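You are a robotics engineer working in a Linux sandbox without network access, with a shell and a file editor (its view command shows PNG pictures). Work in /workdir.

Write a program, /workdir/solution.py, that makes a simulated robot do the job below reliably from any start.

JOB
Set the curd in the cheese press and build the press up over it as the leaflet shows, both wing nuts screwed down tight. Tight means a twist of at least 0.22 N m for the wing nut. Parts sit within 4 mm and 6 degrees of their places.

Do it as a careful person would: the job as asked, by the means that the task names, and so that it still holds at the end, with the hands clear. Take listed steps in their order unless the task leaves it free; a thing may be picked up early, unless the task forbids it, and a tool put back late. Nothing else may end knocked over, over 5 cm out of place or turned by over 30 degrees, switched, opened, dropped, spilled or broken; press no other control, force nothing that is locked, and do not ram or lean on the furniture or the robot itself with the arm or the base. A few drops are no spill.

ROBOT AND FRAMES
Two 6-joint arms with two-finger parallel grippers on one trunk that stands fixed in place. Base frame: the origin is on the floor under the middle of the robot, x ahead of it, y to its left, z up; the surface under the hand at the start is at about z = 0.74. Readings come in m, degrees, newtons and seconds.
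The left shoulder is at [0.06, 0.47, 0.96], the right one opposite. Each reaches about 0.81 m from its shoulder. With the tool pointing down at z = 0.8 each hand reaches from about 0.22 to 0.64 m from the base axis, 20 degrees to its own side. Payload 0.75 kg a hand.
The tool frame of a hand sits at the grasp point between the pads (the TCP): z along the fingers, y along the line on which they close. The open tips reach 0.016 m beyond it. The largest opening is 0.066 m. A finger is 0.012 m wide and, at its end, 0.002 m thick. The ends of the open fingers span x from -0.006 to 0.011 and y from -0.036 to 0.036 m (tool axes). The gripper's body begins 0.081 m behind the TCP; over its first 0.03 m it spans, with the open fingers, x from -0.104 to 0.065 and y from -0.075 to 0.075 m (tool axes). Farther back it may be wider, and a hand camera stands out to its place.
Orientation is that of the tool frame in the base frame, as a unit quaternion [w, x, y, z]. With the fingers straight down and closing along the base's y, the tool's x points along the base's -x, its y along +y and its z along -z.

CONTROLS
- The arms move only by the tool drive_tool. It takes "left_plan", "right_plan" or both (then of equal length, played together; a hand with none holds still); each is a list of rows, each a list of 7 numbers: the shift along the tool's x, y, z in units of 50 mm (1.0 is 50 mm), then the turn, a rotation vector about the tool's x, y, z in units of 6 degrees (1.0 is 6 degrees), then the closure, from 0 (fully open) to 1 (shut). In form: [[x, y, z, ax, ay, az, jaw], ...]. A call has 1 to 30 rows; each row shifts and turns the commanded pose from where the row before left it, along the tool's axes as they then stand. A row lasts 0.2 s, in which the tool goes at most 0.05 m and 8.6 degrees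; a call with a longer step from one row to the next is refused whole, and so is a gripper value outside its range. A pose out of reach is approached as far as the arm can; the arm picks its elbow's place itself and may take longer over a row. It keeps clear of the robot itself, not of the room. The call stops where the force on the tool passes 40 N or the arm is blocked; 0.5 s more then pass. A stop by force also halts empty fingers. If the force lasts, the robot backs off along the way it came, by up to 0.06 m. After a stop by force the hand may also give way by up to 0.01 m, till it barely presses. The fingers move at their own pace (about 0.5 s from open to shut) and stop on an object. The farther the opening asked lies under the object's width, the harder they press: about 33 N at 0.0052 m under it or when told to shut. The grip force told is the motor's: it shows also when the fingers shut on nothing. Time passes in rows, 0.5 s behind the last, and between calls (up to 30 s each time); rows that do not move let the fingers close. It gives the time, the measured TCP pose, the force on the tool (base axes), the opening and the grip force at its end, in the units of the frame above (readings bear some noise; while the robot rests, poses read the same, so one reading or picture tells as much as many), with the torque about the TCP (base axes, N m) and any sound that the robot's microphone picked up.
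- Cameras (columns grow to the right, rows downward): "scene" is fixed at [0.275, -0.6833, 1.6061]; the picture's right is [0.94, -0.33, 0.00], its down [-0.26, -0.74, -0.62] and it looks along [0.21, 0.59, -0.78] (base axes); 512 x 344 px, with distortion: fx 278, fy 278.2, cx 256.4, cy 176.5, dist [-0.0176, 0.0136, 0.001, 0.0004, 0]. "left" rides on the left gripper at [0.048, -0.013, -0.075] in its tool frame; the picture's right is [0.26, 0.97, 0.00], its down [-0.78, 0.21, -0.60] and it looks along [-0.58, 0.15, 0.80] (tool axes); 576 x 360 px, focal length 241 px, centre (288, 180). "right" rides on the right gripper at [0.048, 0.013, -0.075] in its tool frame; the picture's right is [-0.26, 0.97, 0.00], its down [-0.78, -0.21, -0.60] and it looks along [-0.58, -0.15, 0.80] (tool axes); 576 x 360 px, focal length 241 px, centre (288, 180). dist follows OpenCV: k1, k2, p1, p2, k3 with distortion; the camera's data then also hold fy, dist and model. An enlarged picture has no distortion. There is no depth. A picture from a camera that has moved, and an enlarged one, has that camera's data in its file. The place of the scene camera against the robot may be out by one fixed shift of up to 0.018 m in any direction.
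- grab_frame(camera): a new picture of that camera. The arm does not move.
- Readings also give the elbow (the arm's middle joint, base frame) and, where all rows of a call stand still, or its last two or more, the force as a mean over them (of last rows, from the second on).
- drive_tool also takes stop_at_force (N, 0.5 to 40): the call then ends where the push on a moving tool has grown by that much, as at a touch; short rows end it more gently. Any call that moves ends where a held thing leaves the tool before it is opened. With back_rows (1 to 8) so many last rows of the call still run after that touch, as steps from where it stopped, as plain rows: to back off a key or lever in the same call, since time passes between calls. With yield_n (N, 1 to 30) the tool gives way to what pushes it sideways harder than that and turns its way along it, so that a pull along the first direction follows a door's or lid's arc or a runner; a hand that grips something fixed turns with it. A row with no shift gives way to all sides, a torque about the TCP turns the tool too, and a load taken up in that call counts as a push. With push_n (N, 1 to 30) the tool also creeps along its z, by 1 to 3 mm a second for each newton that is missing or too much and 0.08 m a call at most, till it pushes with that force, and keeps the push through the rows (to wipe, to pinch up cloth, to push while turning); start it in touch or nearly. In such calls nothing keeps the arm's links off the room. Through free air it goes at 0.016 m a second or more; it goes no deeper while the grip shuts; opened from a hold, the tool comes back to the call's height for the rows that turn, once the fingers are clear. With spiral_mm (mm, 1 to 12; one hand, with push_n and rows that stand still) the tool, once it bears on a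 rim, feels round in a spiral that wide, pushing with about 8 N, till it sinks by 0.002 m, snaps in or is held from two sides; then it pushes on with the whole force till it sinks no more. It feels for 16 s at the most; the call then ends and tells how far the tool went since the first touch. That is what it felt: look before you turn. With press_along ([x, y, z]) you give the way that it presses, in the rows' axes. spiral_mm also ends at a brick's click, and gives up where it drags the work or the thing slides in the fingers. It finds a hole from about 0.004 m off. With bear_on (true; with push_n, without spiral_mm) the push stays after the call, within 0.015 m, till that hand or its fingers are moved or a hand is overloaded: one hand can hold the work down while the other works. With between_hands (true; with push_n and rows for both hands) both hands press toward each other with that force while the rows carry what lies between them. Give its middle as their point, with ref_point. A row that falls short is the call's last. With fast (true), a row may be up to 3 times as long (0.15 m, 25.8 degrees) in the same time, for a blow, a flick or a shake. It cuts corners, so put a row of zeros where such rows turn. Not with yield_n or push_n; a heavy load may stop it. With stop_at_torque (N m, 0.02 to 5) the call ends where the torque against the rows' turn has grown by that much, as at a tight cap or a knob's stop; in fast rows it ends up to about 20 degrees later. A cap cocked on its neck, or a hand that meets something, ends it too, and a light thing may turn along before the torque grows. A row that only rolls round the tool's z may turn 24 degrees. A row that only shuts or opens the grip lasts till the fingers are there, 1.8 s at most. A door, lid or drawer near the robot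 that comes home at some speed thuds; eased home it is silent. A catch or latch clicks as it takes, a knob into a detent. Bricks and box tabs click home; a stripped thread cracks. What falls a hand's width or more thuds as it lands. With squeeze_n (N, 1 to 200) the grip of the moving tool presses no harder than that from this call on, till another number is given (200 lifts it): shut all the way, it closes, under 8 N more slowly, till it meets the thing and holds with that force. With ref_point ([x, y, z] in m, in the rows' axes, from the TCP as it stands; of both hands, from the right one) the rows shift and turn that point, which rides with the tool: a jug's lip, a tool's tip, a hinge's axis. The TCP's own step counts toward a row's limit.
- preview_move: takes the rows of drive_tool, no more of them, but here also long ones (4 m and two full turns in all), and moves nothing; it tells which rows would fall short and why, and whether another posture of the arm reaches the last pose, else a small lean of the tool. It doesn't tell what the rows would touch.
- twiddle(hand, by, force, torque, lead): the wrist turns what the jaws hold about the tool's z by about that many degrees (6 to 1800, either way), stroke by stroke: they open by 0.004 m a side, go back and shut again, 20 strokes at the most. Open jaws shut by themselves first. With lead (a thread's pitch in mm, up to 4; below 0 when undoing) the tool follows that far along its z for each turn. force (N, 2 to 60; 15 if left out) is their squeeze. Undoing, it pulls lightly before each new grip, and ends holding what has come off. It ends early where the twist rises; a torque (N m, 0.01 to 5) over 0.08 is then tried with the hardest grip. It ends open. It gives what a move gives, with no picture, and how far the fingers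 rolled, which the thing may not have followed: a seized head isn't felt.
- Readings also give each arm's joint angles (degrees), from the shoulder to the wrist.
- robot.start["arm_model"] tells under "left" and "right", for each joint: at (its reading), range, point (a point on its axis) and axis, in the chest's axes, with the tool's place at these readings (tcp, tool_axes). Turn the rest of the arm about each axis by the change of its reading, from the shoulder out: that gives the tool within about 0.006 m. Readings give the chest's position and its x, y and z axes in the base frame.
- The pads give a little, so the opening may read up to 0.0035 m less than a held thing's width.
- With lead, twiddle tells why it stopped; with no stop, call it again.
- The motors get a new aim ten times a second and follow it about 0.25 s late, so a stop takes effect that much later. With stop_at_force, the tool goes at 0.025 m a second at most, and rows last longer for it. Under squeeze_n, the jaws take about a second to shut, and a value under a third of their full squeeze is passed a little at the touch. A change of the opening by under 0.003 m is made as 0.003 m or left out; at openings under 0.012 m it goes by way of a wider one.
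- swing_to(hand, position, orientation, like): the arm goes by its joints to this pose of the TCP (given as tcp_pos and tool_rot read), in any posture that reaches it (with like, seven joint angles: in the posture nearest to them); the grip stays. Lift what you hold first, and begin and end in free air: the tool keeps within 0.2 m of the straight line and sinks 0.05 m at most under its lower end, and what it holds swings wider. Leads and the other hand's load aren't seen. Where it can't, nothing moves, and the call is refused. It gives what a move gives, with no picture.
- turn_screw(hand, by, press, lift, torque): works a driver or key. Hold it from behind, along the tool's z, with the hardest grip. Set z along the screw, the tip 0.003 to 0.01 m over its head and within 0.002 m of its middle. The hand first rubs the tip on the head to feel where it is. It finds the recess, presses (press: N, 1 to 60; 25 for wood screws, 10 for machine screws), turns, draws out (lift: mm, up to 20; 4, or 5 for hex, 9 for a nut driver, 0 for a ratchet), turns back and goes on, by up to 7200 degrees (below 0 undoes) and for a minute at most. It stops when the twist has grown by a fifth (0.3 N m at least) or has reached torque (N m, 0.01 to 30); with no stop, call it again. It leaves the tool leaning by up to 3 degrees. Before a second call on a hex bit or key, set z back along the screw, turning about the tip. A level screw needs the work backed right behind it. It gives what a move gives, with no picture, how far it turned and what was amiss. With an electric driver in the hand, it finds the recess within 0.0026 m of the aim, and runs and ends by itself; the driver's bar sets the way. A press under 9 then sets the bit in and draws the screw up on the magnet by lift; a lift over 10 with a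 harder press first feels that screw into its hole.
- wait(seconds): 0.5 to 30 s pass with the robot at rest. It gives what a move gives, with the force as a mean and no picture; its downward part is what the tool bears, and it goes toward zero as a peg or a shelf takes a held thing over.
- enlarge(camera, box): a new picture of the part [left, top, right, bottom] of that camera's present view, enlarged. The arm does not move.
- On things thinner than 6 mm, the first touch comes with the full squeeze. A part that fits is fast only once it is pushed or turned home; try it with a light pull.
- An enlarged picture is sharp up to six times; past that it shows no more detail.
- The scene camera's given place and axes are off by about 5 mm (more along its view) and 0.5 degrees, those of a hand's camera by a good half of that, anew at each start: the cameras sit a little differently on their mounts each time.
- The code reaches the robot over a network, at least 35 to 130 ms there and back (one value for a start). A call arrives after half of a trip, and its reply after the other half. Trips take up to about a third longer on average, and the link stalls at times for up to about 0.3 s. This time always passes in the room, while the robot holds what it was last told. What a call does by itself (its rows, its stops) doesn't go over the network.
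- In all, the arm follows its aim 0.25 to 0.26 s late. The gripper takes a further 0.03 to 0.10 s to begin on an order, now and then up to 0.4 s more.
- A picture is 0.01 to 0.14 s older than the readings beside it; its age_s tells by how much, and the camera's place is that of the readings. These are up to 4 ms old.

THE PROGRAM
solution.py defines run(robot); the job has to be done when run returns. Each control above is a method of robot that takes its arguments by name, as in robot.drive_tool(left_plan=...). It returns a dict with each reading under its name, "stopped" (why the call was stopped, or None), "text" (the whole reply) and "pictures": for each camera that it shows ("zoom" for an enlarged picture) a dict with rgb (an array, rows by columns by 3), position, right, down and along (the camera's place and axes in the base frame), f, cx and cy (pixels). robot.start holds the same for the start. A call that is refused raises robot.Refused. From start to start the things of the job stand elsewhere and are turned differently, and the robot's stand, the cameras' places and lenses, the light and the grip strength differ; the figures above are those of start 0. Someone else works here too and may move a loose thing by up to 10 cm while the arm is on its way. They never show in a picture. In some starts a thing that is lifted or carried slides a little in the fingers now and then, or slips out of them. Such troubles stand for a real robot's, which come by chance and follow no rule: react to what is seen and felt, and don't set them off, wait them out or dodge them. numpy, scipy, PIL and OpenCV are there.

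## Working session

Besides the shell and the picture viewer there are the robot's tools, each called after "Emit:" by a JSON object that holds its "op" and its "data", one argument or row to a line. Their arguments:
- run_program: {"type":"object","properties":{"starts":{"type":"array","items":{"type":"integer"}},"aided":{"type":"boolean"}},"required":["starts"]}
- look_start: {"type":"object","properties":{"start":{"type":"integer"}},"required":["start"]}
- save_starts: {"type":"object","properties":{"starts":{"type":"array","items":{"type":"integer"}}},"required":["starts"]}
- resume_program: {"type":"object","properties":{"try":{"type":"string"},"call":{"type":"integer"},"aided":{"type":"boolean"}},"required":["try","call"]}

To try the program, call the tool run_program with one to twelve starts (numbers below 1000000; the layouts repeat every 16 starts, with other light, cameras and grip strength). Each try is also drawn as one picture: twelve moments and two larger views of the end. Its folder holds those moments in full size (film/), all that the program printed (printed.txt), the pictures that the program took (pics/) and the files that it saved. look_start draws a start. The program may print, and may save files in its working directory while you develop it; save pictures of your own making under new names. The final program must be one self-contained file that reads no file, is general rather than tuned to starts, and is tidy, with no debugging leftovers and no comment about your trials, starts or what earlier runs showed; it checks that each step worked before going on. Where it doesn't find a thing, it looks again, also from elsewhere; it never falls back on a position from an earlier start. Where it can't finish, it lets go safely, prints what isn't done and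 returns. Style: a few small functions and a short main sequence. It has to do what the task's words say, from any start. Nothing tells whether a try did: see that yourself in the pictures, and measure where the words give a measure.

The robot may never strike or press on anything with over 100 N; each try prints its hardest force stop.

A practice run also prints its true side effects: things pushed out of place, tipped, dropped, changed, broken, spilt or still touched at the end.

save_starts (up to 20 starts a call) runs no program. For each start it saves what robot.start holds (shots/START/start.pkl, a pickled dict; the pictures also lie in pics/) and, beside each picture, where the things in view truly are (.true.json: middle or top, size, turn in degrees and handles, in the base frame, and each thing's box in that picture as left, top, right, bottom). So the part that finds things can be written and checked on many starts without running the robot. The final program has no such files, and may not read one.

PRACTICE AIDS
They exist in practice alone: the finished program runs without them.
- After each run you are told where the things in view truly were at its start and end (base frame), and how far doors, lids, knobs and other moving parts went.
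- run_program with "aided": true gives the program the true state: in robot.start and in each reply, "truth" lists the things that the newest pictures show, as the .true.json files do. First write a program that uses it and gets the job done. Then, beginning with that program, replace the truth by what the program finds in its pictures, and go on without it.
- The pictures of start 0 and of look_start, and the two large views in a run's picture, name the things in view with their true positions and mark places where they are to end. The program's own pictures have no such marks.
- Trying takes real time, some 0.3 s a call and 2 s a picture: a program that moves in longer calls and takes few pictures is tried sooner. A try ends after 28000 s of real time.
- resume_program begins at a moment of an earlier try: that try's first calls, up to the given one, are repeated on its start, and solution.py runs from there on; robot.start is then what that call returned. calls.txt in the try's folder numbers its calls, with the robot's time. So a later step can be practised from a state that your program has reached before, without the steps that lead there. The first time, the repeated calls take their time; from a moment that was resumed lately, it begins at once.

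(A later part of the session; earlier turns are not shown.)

```bash
cd /workdir; cat src/a_geom.py src/b_view.py src/c_parts.py
```

```text
import collections
import copy
import functools
import itertools
import math

import cv2
import numpy as np
from scipy import ndimage, optimize, spatial
from scipy.sparse import csgraph
from scipy.spatial.transform import Rotation

MM = 0.001
TABLE = 0.74
X, Y, Z = np.eye(3)
CHANCE = np.random.default_rng(0)


class Trouble(Exception):
    """A step did not work."""


# ---------------------------------------------------------------- poses (4 x 4 matrices)

def shift(x=0.0, y=0.0, z=0.0):
    pose = np.eye(4)
    pose[:3, 3] = x, y, z
    return pose


def turn(axis, degrees):
    pose = np.eye(4)
    pose[:3, :3] = cv2.Rodrigues(np.asarray(axis, float) * math.radians(degrees))[0]
    return pose


def place_of(pose):
    return pose[:3, 3]


def apply(pose, points):
    return np.asarray(points) @ pose[:3, :3].T + pose[:3, 3]


def inverse(pose):
    result = np.eye(4)
    result[:3, :3] = pose[:3, :3].T
    result[:3, 3] = -pose[:3, :3].T @ pose[:3, 3]
    return result


def nudged(pose, step):
    """The pose shifted by step[:3] (m) and turned about its own origin by step[3:] (degrees), in base axes."""
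    result = turn(step[3:], 1) @ pose
    result[:3, 3] = pose[:3, 3] + step[:3]
    return result


def step_between(start, end):
    """The step that nudges start to end."""
    spin = Rotation.from_matrix(end[:3, :3] @ start[:3, :3].T).as_rotvec(degrees=True)
    return np.concatenate([end[:3, 3] - start[:3, 3], spin])


def heading(pose):
    return math.degrees(math.atan2(pose[1, 0], pose[0, 0]))


def tilt(pose):
    """The angle between the pose's z axis and the upright."""
    return math.degrees(math.acos(np.clip(pose[2, 2], -1, 1)))


def best(scored, count=1):
    """The first few of the tuples, ordered by the score that each begins with."""
    return sorted(scored, key=lambda entry: -entry[0])[:count]


def length(vector):
    return np.linalg.norm(vector, axis=-1)


def unit(vector):
    return vector / (length(vector)[..., None] + 1e-12)


# ---------------------------------------------------------------- solids, given in mm

class Tube:
    """An upright cylinder, with a bore or without."""

    def __init__(self, radius, bottom, top, bore=0.0, at=(0, 0), rims=(0, 1)):
        self.radius, self.bore, self.heights = radius * MM, bore * MM, np.array([bottom, top]) * MM
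        self.at, self.rims = np.array([*at, 0]) * MM, rims
        self.corners = self.at + np.c_[[[-self.radius] * 2, [self.radius] * 2], self.heights]

    def edges(self, eye, spacing):
        """Points on the rims and on the outline seen from the eye, and the edge's direction at each."""
        for radius in filter(None, (self.radius, self.bore)):
            angles = np.linspace(0, 2 * np.pi, int(np.clip(6.3 * radius / spacing, 16, 96)), endpoint=False)
            outward = np.c_[np.cos(angles), np.sin(angles), 0 * angles]
            for rim in self.rims:
                yield self.at + radius * outward + self.heights[rim] * Z, outward[:, [1, 0, 2]] * [-1, 1, 0]
        x, y, _ = eye - self.at
        if math.hypot(x, y) > 1.05 * self.radius:
            for side in (-1, 1):
                angle = math.atan2(y, x) + side * math.acos(self.radius / math.hypot(x, y))
                foot = self.at + self.radius * np.array([math.cos(angle), math.sin(angle), 0])
                yield segment(foot + self.heights[0] * Z, foot + self.heights[1] * Z, spacing)

    def hides(self, points, eye, margin):
        """Which points' lines of sight pass through the tube, grown by the margin."""
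        start, ray = points - self.at, eye - points + 1e-9
        cuts = (self.heights + [-margin, margin] - start[:, 2:]) / ray[:, 2:]
        enter, leave = np.maximum(cuts.min(1), 0), np.minimum(cuts.max(1), 1)
        a, b, c = (ray[:, :2] ** 2).sum(1), (start * ray)[:, :2].sum(1), (start[:, :2] ** 2).sum(1)
        nearest, *ends = (a * t * t + 2 * b * t + c for t in (np.clip(-b / a, enter, leave), enter, leave))
        in_wall = np.maximum(*ends) > (self.bore - margin) ** 2 if self.bore else True
        return (enter < leave) & (nearest < (self.radius + margin) ** 2) & in_wall

    def distance(self, points):
        out = length(points[..., :2] - self.at[:2])
        across = np.maximum(out - self.radius, self.bore - out if self.bore else -1)
        along = np.maximum(self.heights[0] - points[..., 2], points[..., 2] - self.heights[1])
        return np.where((across > 0) & (along > 0), np.hypot(across, along), np.maximum(across, along))


class Block:
    """A convex solid between two polygons of as many corners."""

    def __init__(self, first, second):
        first, second = np.array(first) * MM, np.array(second) * MM
        self.corners = np.r_[first, second]
        self.lines = [*zip(first, np.roll(first, 1, 0)), *zip(second, np.roll(second, 1, 0)), *zip(first, second)]
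        self.faces = np.unique(spatial.ConvexHull(self.corners).equations.round(6), axis=0)

    def edges(self, eye, spacing):
        return (segment(a, b, spacing) for a, b in self.lines)

    def hides(self, points, eye, margin):
        outside = points @ self.faces[:, :3].T + self.faces[:, 3] - margin
        rate = (eye - points) @ self.faces[:, :3].T + 1e-12
        enter, leave = np.where(rate < 0, -outside / rate, 0).max(1), np.where(rate > 0, -outside / rate, 1).min(1)
        return np.maximum(enter, 0) < np.minimum(leave, 1)

    def distance(self, points):
        return (points @ self.faces[:, :3].T + self.faces[:, 3]).max(-1)


def box(xs, ys, zs):
    ring = [(xs[0], ys[0]), (xs[1], ys[0]), (xs[1], ys[1]), (xs[0], ys[1])]
    return Block(*([(x, y, z) for x, y in ring] for z in zs))


def bounds(solids):
    corners = np.concatenate([solid.corners for solid in solids])
    return corners.min(0), corners.max(0)


def segment(a, b, spacing):
    count = min(int(length(b - a) / spacing + 0.5), 24)
    return a + (b - a) * (np.arange(count)[:, None] + 0.5) / max(count, 1), np.tile(unit(b - a), (count, 1))


def hidden(solids, pose, points, eye, margin):
    points, eye = apply(inverse(pose), points), apply(inverse(pose), eye)
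    return np.any([solid.hides(points, eye, margin) for solid in solids], axis=0)


def screened(things, points, eyes, margin):
    """Which points are hidden by the things, from one eye or from one for each point."""
    covered, rays = np.zeros(len(points), bool), unit(points - eyes)
    for thing in things:
        low, high = bounds(thing.solids)
        near = length(np.cross(apply(thing.pose, (low + high) / 2) - points, rays)) < length(high - low) / 2 + margin
        if near.any():
            covered[near] |= hidden(thing.solids, thing.pose, points[near], np.broadcast_to(eyes, points.shape)[near], margin)
    return covered


# ---------------------------------------------------------------- fitting solids to pictures

SURPRISE = 0.004  # what a fit has to gain in its match for each squared spread that it strays from the guess


class View:
    """A picture, the pose of its camera, and the things that may stand in front of what is looked for."""

    def __init__(self, picture, camera, screens=()):
        self.camera, self.screens = camera, list(screens)
        self.focal, self.centre = picture["f"], np.array([picture["cx"], picture["cy"]]) - 0.5
        self.colours = cv2.GaussianBlur(picture["rgb"].astype(np.float32), (0, 0), 0.7)
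        self.size = np.array(self.colours.shape[1::-1])
        gx, gy = (cv2.Sobel(self.colours, -1, *order, scale=1 / 8) for order in ((1, 0), (0, 1)))
        xx, xy, yy = ((a * b).sum(2) for a, b in ((gx, gx), (gx, gy), (gy, gy)))
        faint = (1.5 + 0.03 * cv2.blur(self.colours.sum(2) / 3, (5, 5))) ** 2
        self.grain = np.dstack([xx - yy, 2 * xy]) / (xx + yy + faint)[..., None]

    @property
    def eye(self):
        return place_of(self.camera)

    def of(self, thing):
        """The same view, with this thing no longer a screen."""
        view = copy.copy(self)
        view.screens = [screen for screen in self.screens if screen is not thing]
        return view

    def pixels(self):
        return np.stack(np.meshgrid(*map(np.arange, self.size)), -1)

    def project(self, points):
        local = apply(inverse(self.camera), points)
        return self.centre + self.focal * local[..., :2] / np.maximum(local[..., 2:], 1e-3)

    def ray(self, pixels):
        flat = (np.asarray(pixels, float) - self.centre) / self.focal
        return unit(np.concatenate([flat, np.ones_like(flat[..., :1])], -1) @ self.camera[:3, :3].T)

    def shows(self, points, border=2):
        pixels = self.project(points)
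        seen = ((pixels >= border) & (pixels < self.size - border)).all(-1)
        seen[seen] = ~screened(self.screens, points[seen], self.eye, 2 * MM)
        return seen

    def outline(self, solids, pose, spacing=4):
        """The solids' visible edge points, their pixels and the edges' normals in the picture."""
        eye = apply(inverse(pose), self.eye)
        edges = [edge for solid in solids for edge in solid.edges(eye, spacing * length(eye) / self.focal)]
        points, ways = (np.concatenate(part) for part in zip(*edges))
        points, ways = apply(pose, points), ways @ pose[:3, :3].T
        strides = np.minimum(length(np.diff(self.project(points), axis=0, prepend=0)), 12)
        seen = np.diff(np.cumsum(strides) // np.clip(strides.sum() / 300, spacing / 2, 10), prepend=-1) > 0
        seen[seen] = self.shows(points[seen])
        seen[seen] = ~hidden(solids, pose, points[seen], self.eye, -0.1 * MM)
        points, ways, pixels = points[seen], ways[seen], self.project(points[seen])
        return points, pixels, unit(self.project(points + 1e-4 * ways) - pixels)[:, ::-1] * [1, -1]

    def find_edges(self, pixels, normals, reach):
        """How far along its normal the likeliest edge lies from each pixel, and how clear it is (0 to 1)."""
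        steps = np.arange(-reach - 1, reach + 1.1, 0.5)
        line = pixels[:, None] + steps[:, None] * normals[:, None]
        profile = sum(sample(self.colours, line + side * normals[:, None, ::-1] * [1, -1]) for side in (-1, 0, 1)) / 3
        slope = length(profile[:, 2:] - profile[:, :-2])
        clear = slope / (slope + 2.5 + 0.04 * profile[:, 1:-1].mean(2))
        before, here, after = slope[:, :-2], slope[:, 1:-1], slope[:, 2:]
        merit = clear[:, 1:-1] ** 2 * np.exp(-(steps[2:-2] / reach) ** 2) * ((here >= before) & (here > after))
        best = np.arange(len(pixels)), merit.argmax(1)
        finer = 0.25 * (before - after)[best] / np.minimum((before - 2 * here + after)[best], -1e-6)
        return steps[2:-2][best[1]] + np.clip(finer, -0.25, 0.25), clear[:, 1:-1][best] * (merit[best] > 0)

    def slopes(self, points, normals, pivot):
        """Pixels moved along the normals for each part of a step about the pivot."""
        local = apply(inverse(self.camera), points)
        push = np.c_[normals, -(normals * local[:, :2]).sum(1) / local[:, 2]] * self.focal / local[:, 2:]
        push = push @ self.camera[:3, :3].T
        return np.c_[push, np.radians(np.cross(points - pivot, push))]

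    def agreement(self, pixels, normals, blur=0.0):
        """How well the picture's edges run as the given ones do: near 0 by chance, 1 at best."""
        grain = cv2.GaussianBlur(self.grain, (0, 0), blur) if blur else self.grain
        x, y = normals[..., 0], normals[..., 1]
        return (sample(grain, pixels) * np.stack([x * x - y * y, 2 * x * y], -1)).sum(-1)


def enlarged(robot, name, camera, focal, frame, points):
    """The named camera's view, enlarged round the points."""
    local = apply(inverse(camera), points)
    pixels = frame / 2 + focal * local[:, :2] / np.maximum(local[:, 2:], 0.02)
    low, high = np.clip([pixels.min(0), pixels.max(0)], 0, frame)
    size = frame * np.clip(((high - low) / frame).max(), 1 / 6, 0.95)
    corner = np.clip((low + high - size) / 2, 0, frame - size)
    return View(robot.enlarge(camera=name, box=[int(v) for v in (*corner, *corner + size)])["pictures"]["zoom"], camera)


def sample(image, pixels):
    """The image's values at an array of pixels, which need not be whole."""
    flat = np.asarray(pixels, np.float32).reshape(-1, 2)
    padded = np.resize(flat, (len(flat) // 1024 + 1, 1024, 2))
    values = cv2.remap(image, padded, None, cv2.INTER_LINEAR, borderMode=cv2.BORDER_REPLICATE)
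    return values.reshape(-1, *image.shape[2:])[:len(flat)].reshape(*np.shape(pixels)[:-1], *image.shape[2:])


def spread_of(across, up, lean, spin):
    """A spread of poses (its columns are independent, likely steps), from millimetres and degrees."""
    return np.diag([across * MM, across * MM, up * MM, lean, lean, spin])


def refine(solids, pose, views, spread, prior=None, reaches=(6, 4, 3, 2, 2, 1.5)):
    """The pose that lays the solids' edges on those of the views, within about the spread of the prior.
    Also gives what the views alone know about it (an inverse covariance)."""
    prior, stiffness = pose if prior is None else prior, np.linalg.inv(spread @ spread.T)
    knowledge = np.zeros((6, 6))
    for reach in reaches:
        rows = []
        for view in views:
            points, pixels, normals = view.outline(solids, pose)
            if len(points):
                noise = math.hypot(0.4, 0.15 * MM * view.focal / length(place_of(pose) - view.eye))
                rows.append(np.c_[view.slopes(points, normals, place_of(pose)),
                                  *view.find_edges(pixels, normals, reach), np.full(len(points), 3 * noise)])
        if not rows:
            break
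        slopes, (gaps, clear, noise) = np.concatenate(rows)[:, :6], np.concatenate(rows)[:, 6:].T
        step, pull = np.zeros(6), stiffness @ step_between(pose, prior)
        for _ in range(4):
            weights = clear ** 2 / (1 + ((gaps - slopes @ step) / (0.4 * reach)) ** 2) ** 2 / noise ** 2
            knowledge = slopes.T * weights @ slopes
            step = np.linalg.solve(knowledge + stiffness, slopes.T * weights @ gaps + pull)
        pose = nudged(pose, step)
    return pose, knowledge


def match(solids, pose, views):
    """How well the solids at this pose agree with the views (0 to 1)."""
    scores = np.concatenate([view.agreement(*view.outline(solids, pose)[1:]) for view in views])
    return scores.sum() / (len(scores) + 12)


def slide(solids, pose, view, radius, count=1):
    """The poses, at the same distance and up to radius pixels off, at which the solids best suit the view."""
    _, pixels, normals = view.outline(solids, pose)
    keep = np.linspace(0, len(pixels) - 1, min(len(pixels), 250)).astype(int)
    stride = max(1.0, radius / 24)
    grid = np.arange(-radius, radius + 0.1, stride)
    offsets = np.stack(np.meshgrid(grid, grid), -1)
    scores = view.agreement(pixels[keep] + offsets[:, :, None], normals[keep], 0.7 * stride).sum(-1) / (len(keep) + 3)
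    peaks = np.argwhere(scores == ndimage.maximum_filter(scores, 5))
    peaks = peaks[np.argsort(-scores[tuple(peaks.T)])[:count]]
    ray = place_of(pose) - view.eye
    middle = pixels.mean(0) if len(pixels) else view.centre
    swings = [np.degrees(np.cross(view.ray(middle), view.ray(middle + offsets[tuple(peak)]))) for peak in peaks]
    return [(scores[tuple(peak)], shift(*np.cross(np.radians(swing), ray)) @ pose) for peak, swing in zip(peaks, swings)]


def scatter(solids, pose, views, spread):
    """Poses within about the spread that suit the views, with rough scores: the ends of many short random climbs."""
    draws, outlines = np.zeros((40, 6)), [[part[::1 + len(part) // 80] for part in view.outline(solids, pose)] for view in views]
    for reach, blur in ((1.2, 3), (0.5, 2.5), (0.3, 2), (0.15, 1.5)):
        draws = draws[:, None] + reach * CHANCE.normal(size=(len(draws), 25, 6)) * (np.arange(25) > 0)[:, None]
        scores = -SURPRISE * length(draws) ** 2
        for view, (points, pixels, normals) in zip(views, outlines):
            moves = [draws @ (view.slopes(points, way + 0 * normals, place_of(pose)) @ spread).T for way in np.eye(2)]
            scores += view.agreement(pixels + np.stack(moves, -1), normals, blur).sum(-1) / (len(points) + 3) / len(views)
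        draws, scores = draws[np.arange(len(draws)), scores.argmax(1)], scores.max(1)
    return [(score, nudged(pose, spread @ draw)) for score, draw in zip(scores, draws)]


# ---------------------------------------------------------------- the parts and the hand (mm; a part's origin is at its foot)

ROD_X, ROD_TOP, PLATE_TOP = 95.7, 233.5, 25
PLATE = [box((-130, 130), (-85, 85), (3, PLATE_TOP)),
         *(Tube(7, PLATE_TOP, PLATE_TOP + 7, at=(x, 0), rims=(1,)) for x in (-ROD_X, ROD_X)),
         *(Tube(4, PLATE_TOP, PLATE_TOP + 6.5, at=at) for at in itertools.product((-53.4, 53.4), repeat=2))]
RODS = [[Tube(3.75, PLATE_TOP + 7, ROD_TOP - 23.5, at=(x, 0), rims=(1,)), Tube(4, ROD_TOP - 23.5, ROD_TOP - 1, at=(x, 0), rims=(1,)),
         Tube(3.2, ROD_TOP - 1, ROD_TOP, at=(x, 0), rims=(1,))] for x in (-ROD_X, ROD_X)]
BASE = PLATE + RODS[0] + RODS[1]
WING = [(7.6, 1.4), (13.1, 3.1), (20.5, 11.8), (20.4, 19.3), (14.1, 20.3), (7.6, 11)]
SHAPES = {
    "base": BASE,
    "board": [box((-110, 110), (-50, 50), (0, 8)), *(Tube(3.5, 8, 22, at=(x, 20), rims=(1,)) for x in (-80, -30)),
              *(box((x - 8, x + 8), (17, 33), (8, 16)) for x in (20, 75))],
    "leaflet": [Block(*([(x, -96, 0), (x, 96, 0), (x, 56, 265)] for x in (-210, 210)))],
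    "dish": [Tube(70, 0, 24, 66.3), Tube(54, 3, 9, 51.9, rims=(1,)), Tube(52.2, 3, 6.9, 49.9, rims=(1,)), Tube(67, 0.5, 4, rims=())],
    "hoop": [Tube(49, 0, 75, 46.4), Tube(46.7, 1, 74, 45.4, rims=(1,)), Tube(45, 1, 47, rims=(1,))],
    "follower": [Tube(44.5, 0, 12), Tube(10, 12, 30), Tube(8, 30, 32, rims=(1,))],
    "block": [Tube(21.6, 0, 45, 10.3)],
    "bar": [box((-118, 118), (-17, 17), (0, 18)), *(Tube(4.8, 18, 18.05, at=(x, 0), rims=(1,)) for x in (-ROD_X, ROD_X))],
    "spring": [Tube(8.8, 2.8, 37.2, 5.5)],
    "washer": [Tube(13, 0, 3, 4.3)],
    "rod's end": [Tube(13, 213, 216), Tube(4, 216, ROD_TOP - 1, rims=(1,)), Tube(3.2, ROD_TOP - 1, ROD_TOP, rims=(1,))],
    "nut": [Tube(8.3, 0, 11, 4.2), *(Block(*([(x, side * y, z) for y, z in WING] for x in (-1.5, 1.5))) for side in (-1, 1))]}
# Edges that help to tell a part from other things, though not to measure it.
MARKS = {"spring": [Tube(8.9, z, z + 0.01, rims=(1,)) for z in range(6, 36, 4)]}
PALM = [box((-25, 25), (-75, 75), (-100, -81)), box((-104, -30), (-23, 23), (-138, -95)), box((30, 68), (-28, 28), (-95, -65)),
        Tube(42, -200, -100)]


class Thing:
    """A part, or something that is only in the way."""

    def __init__(self, kind, pose, solids=None):
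        self.kind, self.pose, self.solids = kind, pose, solids or SHAPES[kind]
        self.fitted, self.lost, self.margin = False, False, 0.0


# The robot keeps its arms somewhat away from its own stand.
STAND = Thing("stand", np.eye(4), [box((-400, 178), (-700, 700), (773, 835)), *(Tube(85, 835, 1000, at=(60, y)) for y in (-470, 470))])
STAND.margin = 0.012


def lost(thing, how="is not where it was"):
    thing.lost = True
    return Trouble(f"the {thing.kind} {how}")


@functools.cache
def edge_points(kind):
    return np.concatenate([points for solid in SHAPES[kind] for eye in (X, Y) for points, _ in solid.edges(eye, 3 * MM)])


@functools.cache
def outer_points(kind):
    """Points on a part's edges, about a centimetre apart."""
    return edge_points(kind)[np.unique((edge_points(kind) / (10 * MM)).round(), axis=0, return_index=True)[1]]


@functools.cache
def skin_points(kind):
    """Points on a part's edges and across its underside."""
    low, high = bounds(SHAPES[kind])
    sole = np.array(list(itertools.product(*(np.arange(low[axis], high[axis], 12 * MM) for axis in (0, 1)), [low[2]])))
    return np.r_[outer_points(kind), sole[np.min([solid.distance(sole) for solid in SHAPES[kind]], axis=0) < 1.5 * MM]]


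def points_on(thing):
    points = outer_points(thing.kind)
    return apply(thing.pose, points[np.linspace(0, len(points) - 1, min(len(points), 30)).astype(int)])


def middle_of(thing):
    return apply(thing.pose, np.mean(bounds(thing.solids), axis=0))


def corners_of(thing, margin=0.0):
    low, high = bounds(thing.solids)
    return apply(thing.pose, list(itertools.product(*zip(low - margin, high + margin))))


def without(things, *others):
    return [thing for thing in things if thing not in others]


def locate(thing, guesses, views, spread, tries=5):
    """The match and the pose of a thing that lies within about the spread of one of the guesses, most likely the first."""
    solids, views, fits = thing.solids, [view.of(thing) for view in views], []
    starts = [(score, pose, index) for index, guess in enumerate(guesses) for score, pose in scatter(solids, guess, views, spread)]
    for _, pose, index in [(0, guesses[0], 0), *best(starts, tries)]:
        pose = refine(solids, pose, views, spread, guesses[index], (7, 5, 3, 2, 2))[0]
        strays = length(np.linalg.solve(spread, step_between(guesses[index], pose))) ** 2 + 5 * (index > 0)
        fits.append((match(solids, pose, views) - SURPRISE * strays, pose))
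    pose = best(fits)[0][1]
    return math.sqrt(math.prod(max(match(edges, pose, views), 0) for edges in (solids, MARKS.get(thing.kind, solids)))), pose


def fingers(opening):
    """The fingers' tapered ends, in the tool frame."""
    tip = [(-1.3, 0, 16), (8.7, 0, 16), (8.7, 1.5, 16), (-1.3, 1.5, 16)]
    root = [(-21.5, 5.4, -45), (20.5, 6.3, -45), (21.1, 27.9, -45), (-21.5, 27.9, -45)]
    return [Block(*([(x, side * (opening / MM / 2 + y), z) for x, y, z in ring] for ring in (tip, root))) for side in (-1, 1)]


def knuckles(opening):
    """The fingers' thick rear parts."""
    return [box((-25, 32), sorted(side * (opening / MM / 2 + y) for y in (6, 27)), (-70, -44)) for side in (-1, 1)]


def camera_mount(side):
    """The hand camera's pose in the tool frame as it is built, before it is measured."""
    sign = 1 if side == "left" else -1
    return shift(0.0484, -0.0129 * sign, -0.074) @ turn(Z, 90 - 14.84 * sign) @ turn(X, -36.64)


@functools.cache
def hand_balls(side):
    """Balls that fill the shut hand: middle in the tool frame, radius, and their share of the opening along y."""
    body = [(50, -13 if side == "left" else 13, -79, 20), (-6, 0, -125, 40), (0, 0, -165, 40), (-45, 0, -122, 25),
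            *((x, y, z, 15) for x in (-70, -91) for y in (-10, 10) for z in (-109, -127)),
            *((x, y, -95, 15) for x in (-13, 13) for y in range(-63, 64, 18))]
    finger = [(x, 16, z, 12.5) for x in (-14, 3, 21) for z in (-52, -69)]
    for back in (0.8, 6, 12, 20, 30, 42, 55):
        radius = 0.75 + 0.17 * back
        edges = -1.3 - 0.33 * back + 0.7 * radius, 8.7 + 0.2 * back - 0.7 * radius
        finger += [(x, 0.1 * back + radius, 16 - back, radius) for x in edges]
    return np.array([(*np.array(ball) * MM, 0) for ball in body]
                    + [(*np.array(ball) * [1, sign, 1, 1] * MM, sign / 2) for ball in finger for sign in (-1, 1)])


FRAME, FOCAL = np.array([576, 360]), 241.3
```

```bash
cd /workdir; cat src/c_scan.py src/d_kin.py src/e_arm.py src/f_cal.py
```

```text
# ---------------------------------------------------------------- searching the table

TABLE_TOP = np.array([(0.14, -0.64), (0.78, 0.64)])
WOODEN = ("board", "base", "bar")


class Mosaic:
    """The edges that some views show, laid on level planes over the table."""

    def __init__(self, views, area, pitch):
        self.views, self.pitch, self.layers = views, pitch, {}
        self.area = np.array([np.min(area, 0), np.max(area, 0)])[:, :2]
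        self.low, self.size = self.area[0], ((self.area[1] - self.area[0]) / pitch).astype(int)
        self.fields = [self.levelled(view) for view in views]

    def levelled(self, view):
        """The view's edges as they would run on a level plane, and where its screens leave the table in sight."""
        pixels, grain = view.pixels(), view.grain @ [1, 1j]
        normals = np.stack([np.sqrt(grain).real, np.sqrt(grain).imag], -1)
        normals = np.dstack([normals, -(normals * (pixels - view.centre)).sum(-1) / view.focal]) @ view.camera[:2, :3].T
        grain = abs(grain) * (unit(normals) @ [1, 1j]) ** 2
        rays = view.ray(pixels[3::6, 3::6])
        spots = view.eye + rays * (TABLE + 0.03 - view.eye[2]) / np.minimum(rays[..., 2:], -0.1)
        seen = cv2.resize(view.shows(spots, 0).astype(np.float32), view.size)
        blur = 0.6 * self.pitch * view.focal / np.median(length(spots - view.eye))
        return cv2.GaussianBlur((np.dstack([grain.real, grain.imag, 1 + 0 * seen]) * seen[..., None]).astype(np.float32), (0, 0), blur)

    def layer(self, level):
        """The edges on the plane that lies so many pitches above the table: row after row, twice over."""
        if level not in self.layers:
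            plane = np.c_[np.eye(4, 2) * self.pitch, [*self.low, TABLE + level * self.pitch, 1]]
            total = np.zeros((*self.size[::-1], 3), np.float32)
            for view, field in zip(self.views, self.fields):
                lens = np.c_[np.eye(3, 2) * view.focal, [*view.centre, 1]]
                total += cv2.warpPerspective(field, lens @ inverse(view.camera)[:3] @ plane, self.size,
                                             flags=cv2.WARP_INVERSE_MAP + cv2.INTER_LINEAR)
            self.layers[level] = np.tile((total[..., :2] / (total[..., 2:] + 0.3)).reshape(-1, 2).T, 2).copy()
        return self.layers[level]

    def scores(self, kind, stance, height):
        """How well a thing's level edges, as seen from above, suit each spot of a plane at the height."""
        groups = [(((points + (height - TABLE) * Z) / self.pitch).round().astype(int), grains) for points, grains in level_edges(kind, *stance)]
        return math.prod(self.agreement(*group) for group in groups) ** (1 / len(groups))

    def agreement(self, cells, grains):
        total = np.zeros(self.size.prod(), np.float32)
        for (x, y, level), grain in zip(cells, grains / abs(grains).sum()):
            start = (y * self.size[0] + x) % len(total)
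            for edges, share in zip(self.layer(level), (grain.real, grain.imag)):
                cv2.scaleAdd(edges[start:start + len(total)], share, total, total)
        return np.maximum(total, 0).reshape(self.size[::-1])

    def candidates(self, kind, stances, height, count):
        """The likeliest poses of a thing on a plane at the height, each in one of the stances."""
        top, choice = np.zeros(self.size[::-1], np.float32), np.zeros(self.size[::-1], int)
        for index, stance in enumerate(stances):
            scores = self.scores(kind, stance, height)
            choice[scores > top], top = index, np.maximum(scores, top)
        peaks = best([(top[y, x], x, y) for y, x in np.argwhere((top == ndimage.maximum_filter(top, 7)) & (top > 0))], count)
        return [(score, shift(*self.low + self.pitch * np.array([x, y]), height) @ resting(kind, *stances[choice[y, x]]))
                for score, x, y in peaks]


@functools.cache
def resting(kind, yaw, lean=0, roll=0):
    """A thing's pose on a level plane in a stance: upright, or leaning with its middle over the origin."""
    pose = turn(Z, yaw) @ turn(Y, lean) @ turn(Z, roll) @ shift(*-np.mean(bounds(SHAPES[kind]), axis=0))
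    return shift(0, 0, -apply(pose, edge_points(kind))[:, 2].min()) @ pose if lean else turn(Z, yaw)


@functools.cache
def level_edges(kind, *stance):
    """Points on the edges that a thing shows from above, and how they run there. In two groups: lengthwise and across."""
    solids, pose = SHAPES[kind], resting(kind, *stance)
    spacing = max(2 * MM, length(np.subtract(*bounds(solids))) / 25)
    marked = MARKS.get(kind, solids) if tilt(pose) > 45 else solids
    edges = [edge for solid in marked for edge in solid.edges(apply(inverse(pose), 9 * Z), spacing)]
    points, ways = (np.concatenate(part) for part in zip(*edges))
    points, ways = apply(pose, points), ways @ pose[:3, :3].T
    weights = sum(1.0 - hidden(solids, pose, points, Z + 0.4 * side, -0.1 * MM) for side in (X, -X, Y, -Y))
    keep = (weights > 1) & (abs(ways[:, 2]) < 0.7)
    points, grains = points[keep], -weights[keep] * (unit(ways[keep, :2]) @ [1, 1j]) ** 2
    lengthwise = ((grains * np.conj(grains.sum() + 1e-3)).real > 0) | (marked is not solids)
    return [(points[group], grains[group]) for group in (lengthwise, ~lengthwise) if group.any()]


def stances(kind, odd=False):
    """Families of the stances (yaw, lean, roll) in which a thing may rest: the usual ones, or also those propped on something."""
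    yaws = {"base": range(0, 180, 3), "leaflet": range(0, 180, 3), "board": range(0, 360, 3), "bar": range(0, 180, 2),
            "nut": range(0, 180, 15)}.get(kind, [0])
    leans = {"block": [(90, 0)], "spring": [(90, 0)], "nut": [(90, -20), (90, 0), (90, 20), (180, 0)]}.get(kind, [])
    if odd:
        leans = {"spring": [(90, 0), (70, 0), (50, 0)], "washer": [(20, 0), (40, 0)],
                 "nut": [*itertools.product((70, 90, 110, 130), (-44, -22, 0, 22, 44)), (180, 0)]}.get(kind, leans)
    return [[(yaw,) for yaw in yaws], *([(yaw, *lean) for yaw in range(0, 360, 12)] for lean in leans)]


def clutter(view):
    """For each pixel: how many clear edges of all directions lie round it, and how much of that ground is free.
    The screens' edges do not count, and only the broad faces of wooden ones are free."""
    far = view.eye + view.ray(view.pixels()[2::4, 2::4]).reshape(-1, 3)
    taken = screened([thing for thing in view.screens if thing.kind not in WOODEN], far, view.eye, 4 * MM)
    for thing in view.screens:
        for solid in thing.solids if thing.kind in WOODEN else ():
            taken |= hidden([solid], thing.pose, far, view.eye, 2.5 * MM) > hidden([solid], thing.pose, far, view.eye, -3.5 * MM)
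    free = cv2.resize(np.float32(~taken).reshape(view.size[1] // 4, -1), view.size)[..., None]
    grain, blur = view.grain * length(view.grain)[..., None] ** 3 * free, 0.008 * view.focal / (view.eye[2] - TABLE)
    busy = cv2.GaussianBlur(length(grain), (0, 0), blur) - length(cv2.GaussianBlur(grain, (0, 0), blur))
    return np.dstack([busy, cv2.GaussianBlur(free, (0, 0), blur)])


def busy_spots(views, things):
    """Places on the table or on the things at which something else seems to lie, with scores: the clearest first."""
    grid = np.array(list(itertools.product(*(np.arange(*ends, 5 * MM) for ends in TABLE_TOP.T), [0])))
    spots = np.concatenate([grid[(gaps(grid[:, None] + (level - MM) * Z, 0, things) < 0) | (level == TABLE)] + (level + 8 * MM) * Z
                            for level in levels(things, TABLE_TOP)])
    spots, total = spots[(gaps(spots[:, None], 0, things) > 4 * MM) & (spots[:, 0] > 0.222)], 0
    for view in views:
        total += view.shows(spots)[:, None] * sample(clutter(view), view.project(spots))
    scores = total[:, 0] / (total[:, 1] + 0.5)
    while scores.max() > 0:
        spot = spots[scores.argmax()]
        yield scores.max(), spot
        scores[length(spots - spot) < 0.025] = 0


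def levels(things, area):
    """The heights of the table and of the wooden things' tops that reach into an area."""
    tops = [apply(thing.pose, solid.corners) for thing in things if thing.kind in WOODEN for solid in thing.solids if isinstance(solid, Block)]
    near = [top for top in tops if (top.max(0)[:2] > area[0]).all() and (top.min(0)[:2] < area[1]).all()]
    return sorted({TABLE, *(round(top[:, 2].max(), 3) for top in near)})


# ---------------------------------------------------------------- the arms' kinematics (joint angles in degrees)

SHOULDERS = {"left": np.array([0.06, 0.47, 0.96]), "right": np.array([0.06, -0.47, 0.96])}
UPPER_ARM, FOREARM, HAND = 0.3058, 0.3, 0.1997
JOINTS = [(Z, 0), (Y, UPPER_ARM), (Y, FOREARM), (Z, 0), (Y, 0), (Z, HAND)]


def turns(axis, degrees):
    """Rotation matrices about one axis for an array of angles."""
    across, angles = np.cross(np.eye(3), axis), np.radians(degrees)[..., None, None]
    return np.eye(3) + np.sin(angles) * across + (1 - np.cos(angles)) * across @ across


def links(shoulder, angles):
    """The pose at the end of each link, for one set of angles or an array of them. The last is the tool's."""
    pose, poses = np.tile(shift(*shoulder), (*np.shape(angles)[:-1], 1, 1)), []
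    for (axis, reach), angle in zip(JOINTS, np.moveaxis(angles, -1, 0)):
        pose = pose.copy()
        pose[..., :3, :3] = pose[..., :3, :3] @ turns(axis, angle)
        pose[..., :3, 3] += reach * pose[..., :3, 2]
        poses.append(pose)
    return poses


def angles_for(shoulder, poses):
    """The joint angles that give tool poses, elbow up. Out of reach, the arm is stretched toward them."""
    wrist = poses[..., :3, 3] - HAND * poses[..., :3, 2] - shoulder
    span = np.clip(length(wrist), 0.05, UPPER_ARM + FOREARM)
    waist = np.degrees(np.arctan2(wrist[..., 1], wrist[..., 0]))
    elbow = np.arccos(np.clip((span ** 2 - UPPER_ARM ** 2 - FOREARM ** 2) / (2 * UPPER_ARM * FOREARM), -1, 1))
    lean = (np.arctan2(length(wrist[..., :2]), wrist[..., 2])
            - np.arctan2(FOREARM * np.sin(elbow), UPPER_ARM + FOREARM * np.cos(elbow)))
    rest = np.swapaxes(turns(Z, waist) @ turns(Y, np.degrees(lean + elbow)), -1, -2) @ poses[..., :3, :3]
    roll, spin = np.arctan2(rest[..., 1, 2], rest[..., 0, 2]), np.arctan2(rest[..., 2, 1], -rest[..., 2, 0])
    pitch = np.arccos(np.clip(rest[..., 2, 2], -1, 1))
    return np.stack([waist, *np.degrees([lean, elbow, roll, pitch, spin])], -1)


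# ---------------------------------------------------------------- an arm

# What sets the true hand apart from its readings: offsets of the six joints (degrees), a shift of the shoulder,
# and a step of the camera on its mount.
FLAW_SPREAD = np.r_[1.5, 1.5, 1.5, 3, 3, 3, 3 * MM, 3 * MM, 1 * MM, [5 * MM] * 3, [0.25] * 3]


def play(angles):
    """How far each joint trails its aim, through friction."""
    return np.array([0.3, 0.45 + 0.4 * abs(math.sin(math.radians(angles[1]))), 0.38, 0.08, 0.15, 0.15])


def in_steps(shoulder, corners, stride):
    """Joint angles along straight lines between the corners, so close that the tool goes a stride (m) at most.
    The elbow goes slowly when it is nearly straight, where its drag reads as a great force."""
    path = []
    for start, end in zip(corners, corners[1:]):
        poses = links(shoulder, np.linspace(start, end, 9))[-1]
        spins = Rotation.from_matrix(poses[1:, :3, :3] @ np.swapaxes(poses[:-1, :3, :3], 1, 2)).magnitude()
        count = max(8 * length(np.diff(poses[:, :3, 3], axis=0)).max() / stride, abs(end - start)[2] / max(0.12 * min(start[2], end[2]), 2),
                    8 * np.degrees(spins).max() / min(300 * stride + 2, 7 + 30 * stride))
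        path.extend(np.linspace(start, end, int(count) + 2)[1:])


class Arm:
    """One arm with its gripper and camera. Poses and angles are true ones, unless they are called readings."""

    def __init__(self, robot, side):
        self.robot, self.side, self.flaws, self.sightings = robot, side, 0 * FLAW_SPREAD, []
        self.closure, self.load, self.sag, self.floor = 0.0, None, np.zeros(6), TABLE
        self.rest = shift(*SHOULDERS[side]) @ turn(Z, -75 * np.sign(SHOULDERS[side][1])) @ shift(0.21, 0, 0.14) @ turn(Y, 180)
        self.read(robot.start)
        self.aim = self.readings

    def read(self, reply):
        pose = shift(*reply[self.side + "_tcp_pos"])
        pose[:3, :3] = Rotation.from_quat(np.roll(reply[self.side + "_tool_rot"], -1)).as_matrix()
        self.readings, self.opening = angles_for(SHOULDERS[self.side], pose), reply[self.side + "_opening"]
        self.force, self.torque = (np.array(reply[self.side + name]) for name in ("_force", "_torque"))
        self.reply = reply
        if self.load:
            self.load[0].pose = self.pose @ self.load[1]

    @property
    def shoulder(self):
        return SHOULDERS[self.side] + self.flaws[6:9]

    @property
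    def angles(self):
        return self.readings + self.flaws[:6]

    @property
    def pose(self):
        return links(self.shoulder, self.angles)[-1]

    def body(self):
        poses = links(self.shoulder, self.angles)
        return [Thing("hand", poses[5], PALM + fingers(self.opening) + knuckles(self.opening)),
                *(Thing("limb", pose, [Tube(45, -300, 0)]) for pose in poses[1:3])]

    def camera(self, readings, flaws):
        tool = links(SHOULDERS[self.side] + flaws[6:9], readings + flaws[:6])[-1]
        return tool @ nudged(camera_mount(self.side), flaws[9:])

    def send(self, orders, **options):
        """Plays rows, each given as joint readings to aim at and a closure. Tells whether nothing stopped the arm."""
        for first in range(0, len(orders), 30):
            rows = []
            for aim, self.closure in orders[first:first + 30]:
                before, after = links(self.shoulder, np.array([self.aim, aim]))[-1]
                step = step_between(np.eye(4), inverse(before) @ after).round(7)
                rows.append([float(value) for value in (*step[:3] / 0.05, *step[3:] / 6, self.closure)])
                self.aim = aim
            self.read(self.robot.drive_tool(**{self.side + "_plan": rows}, **options))
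            if self.reply["stopped"] or "out of reach" in self.reply["text"]:
                self.aim = self.readings
                STAND.margin += 3 * MM * ("robot's body" in self.reply["text"])
                if self.load and "left the tool" in (self.reply["stopped"] or ""):
                    thing, self.load = self.load[0], None
                    raise lost(thing, "slipped out of the fingers")
                return False
        return True

    def drive(self, corners, stride, learn=0.6, **options):
        """Goes through the corners (joint angles), each joint's aim leading it by its play.
        Of what it misses them by, it takes a share for the arm's sag; in touch with things that share is to be 0."""
        corners = np.array(corners) - self.flaws[:6]
        corners[:, 2] = np.maximum(corners[:, 2], 11)
        aims, reached, ways = [self.aim], self.readings, np.zeros(6)
        for wanted in in_steps(self.shoulder, [self.readings, *corners], stride):
            moves = abs(wanted - reached) > 0.06
            ways, reached = np.where(moves, np.sign(wanted - reached), ways), np.where(moves, wanted, reached)
            aims.append(reached + ways * play(reached) - self.sag)
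        aims = [aim for pair in zip(aims, aims[1:]) for aim in in_steps(self.shoulder, pair, 0.048)]
        done = self.send([(aim, self.closure) for aim in aims], **options)
        if done:
            self.sag = np.clip(self.sag + learn * (self.readings - reached), -3, 3)
        return done

    def glide(self, poses, stride=0.01, **options):
        """Goes in straight lines from where the tool is through the poses."""
        path = []
        for start, end in zip([self.pose, *poses], poses):
            step = step_between(start, end)
            count = int(max(length(step[:3]) / stride, length(step[3:]) / 4)) + 1
            path += [nudged(start, step * part / count) for part in range(1, count + 1)]
        corners = angles_for(self.shoulder, np.array(path))
        if abs(np.diff(corners, axis=0, prepend=[self.angles])).max() > 40 or corners[:, 2].min() < 3 or corners[-1, 4] < 8:
            raise Trouble(f"the {self.side} arm cannot go straight there")
        return self.drive(corners, 0.02, **options)

    def settle(self, pose, within=1.2 * MM):
        """Brings the tool to the pose in free air, most exactly in the level."""
        for learn in (0.5, 0.4, 0.3, 0.25, 0.2, 0.2):
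            went = self.glide([pose], 0.006, learn=learn)
            if not went or length(step_between(self.pose, pose) * [1, 1, 0.3, 0.4 * MM, 0.4 * MM, 0.4 * MM]) < within:
                break

    def grip(self, opening, **options):
        self.closure = 1 - min(opening / 0.066, 1)
        self.read(self.robot.drive_tool(**{self.side + "_plan": [[0] * 6 + [self.closure]] * 2}, **options))

    def view(self, points):
        """A picture, enlarged round the points."""
        view = enlarged(self.robot, self.side, self.camera(self.readings, self.flaws), FOCAL, FRAME, points)
        view.screens = [Thing("hand", self.pose, fingers(self.opening) + knuckles(self.opening))]
        return view


# ---------------------------------------------------------------- measuring the arms' flaws

def sight_base(view, guess, doubt):
    """The base's pose in one view, if the guess is up to doubt (degrees) off; also its knowledge and match."""
    starts = [start for spin, rise in itertools.product(np.linspace(-doubt, doubt, 5), (-3, 0, 3))
              for start in slide(PLATE, shift(0, 0, rise * doubt * MM) @ guess @ turn(Z, spin), view, view.focal * doubt / 40, 2)]
    spread, fits = spread_of(5 * doubt, 5 * doubt, doubt, doubt), []
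    for _, pose in best(starts, 4):
        pose, _ = refine(PLATE, pose, [view], spread, guess, (8, 6, 4, 3, 2))
        pose, knowledge = refine(BASE, pose, [view], spread, guess, (8, 6, 5, 4, 3, 2, 2))
        fits.append((match(BASE, pose, [view]), pose, knowledge))
    return best(fits)[0]


def sight_fingers(view, tool, opening):
    """The tool's pose as the fingers show it in one view; also its knowledge and match."""
    solids, view.screens = fingers(opening), [Thing("hand", tool, knuckles(opening))]
    ray = unit(place_of(tool) - view.eye)
    starts = [slide(solids, shift(*ray * depth) @ tool, view, view.focal / 9)[0] for depth in np.arange(-12, 13, 2) * MM]
    fits = [refine(solids, pose, [view], spread_of(5, 5, 0.4, 0.4), tool) for _, pose in best(starts, 3)]
    return best([(match(solids, pose, [view]), pose, knowledge) for pose, knowledge in fits])[0]


def note_sighting(arm, view, pose, knowledge, of_base):
    doubt = np.linalg.inv(knowledge + np.eye(6)) + spread_of(0.3, 0.3, 0.1, 0.1) ** 2
    arm.sightings.append((of_base, arm.readings, view.camera, pose, np.linalg.cholesky(np.linalg.inv(doubt)).T))


def calibrate(arms, base):
    """Finds the arms' flaws and the base's pose that explain all sightings best. Gives the pose."""
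    def unpack(values):
        return (values[3:].reshape(len(arms), -1) * FLAW_SPREAD,
                shift(*place_of(base)[:2] + 0.1 * values[:2], TABLE) @ turn(Z, heading(base) + 30 * values[2]))

    def misfits(values):
        flaws, pose = unpack(values)
        for arm, own in zip(arms, flaws):
            cameras = arm.camera(np.array([sighting[1] for sighting in arm.sightings]).reshape(-1, 6), own)
            for (of_base, _, believed, seen, weight), camera in zip(arm.sightings, cameras):
                relative = inverse(camera) @ pose if of_base else inverse(nudged(camera_mount(arm.side), own[9:]))
                yield weight @ step_between(seen, believed @ relative)

    fit = optimize.least_squares(lambda values: np.concatenate([values, *misfits(values)]),
                                 np.zeros(3 + len(arms) * len(FLAW_SPREAD)), loss="soft_l1", ftol=1e-4)
    flaws, pose = unpack(fit.x)
    for arm, own in zip(arms, flaws):
        arm.flaws = own
    return pose
```

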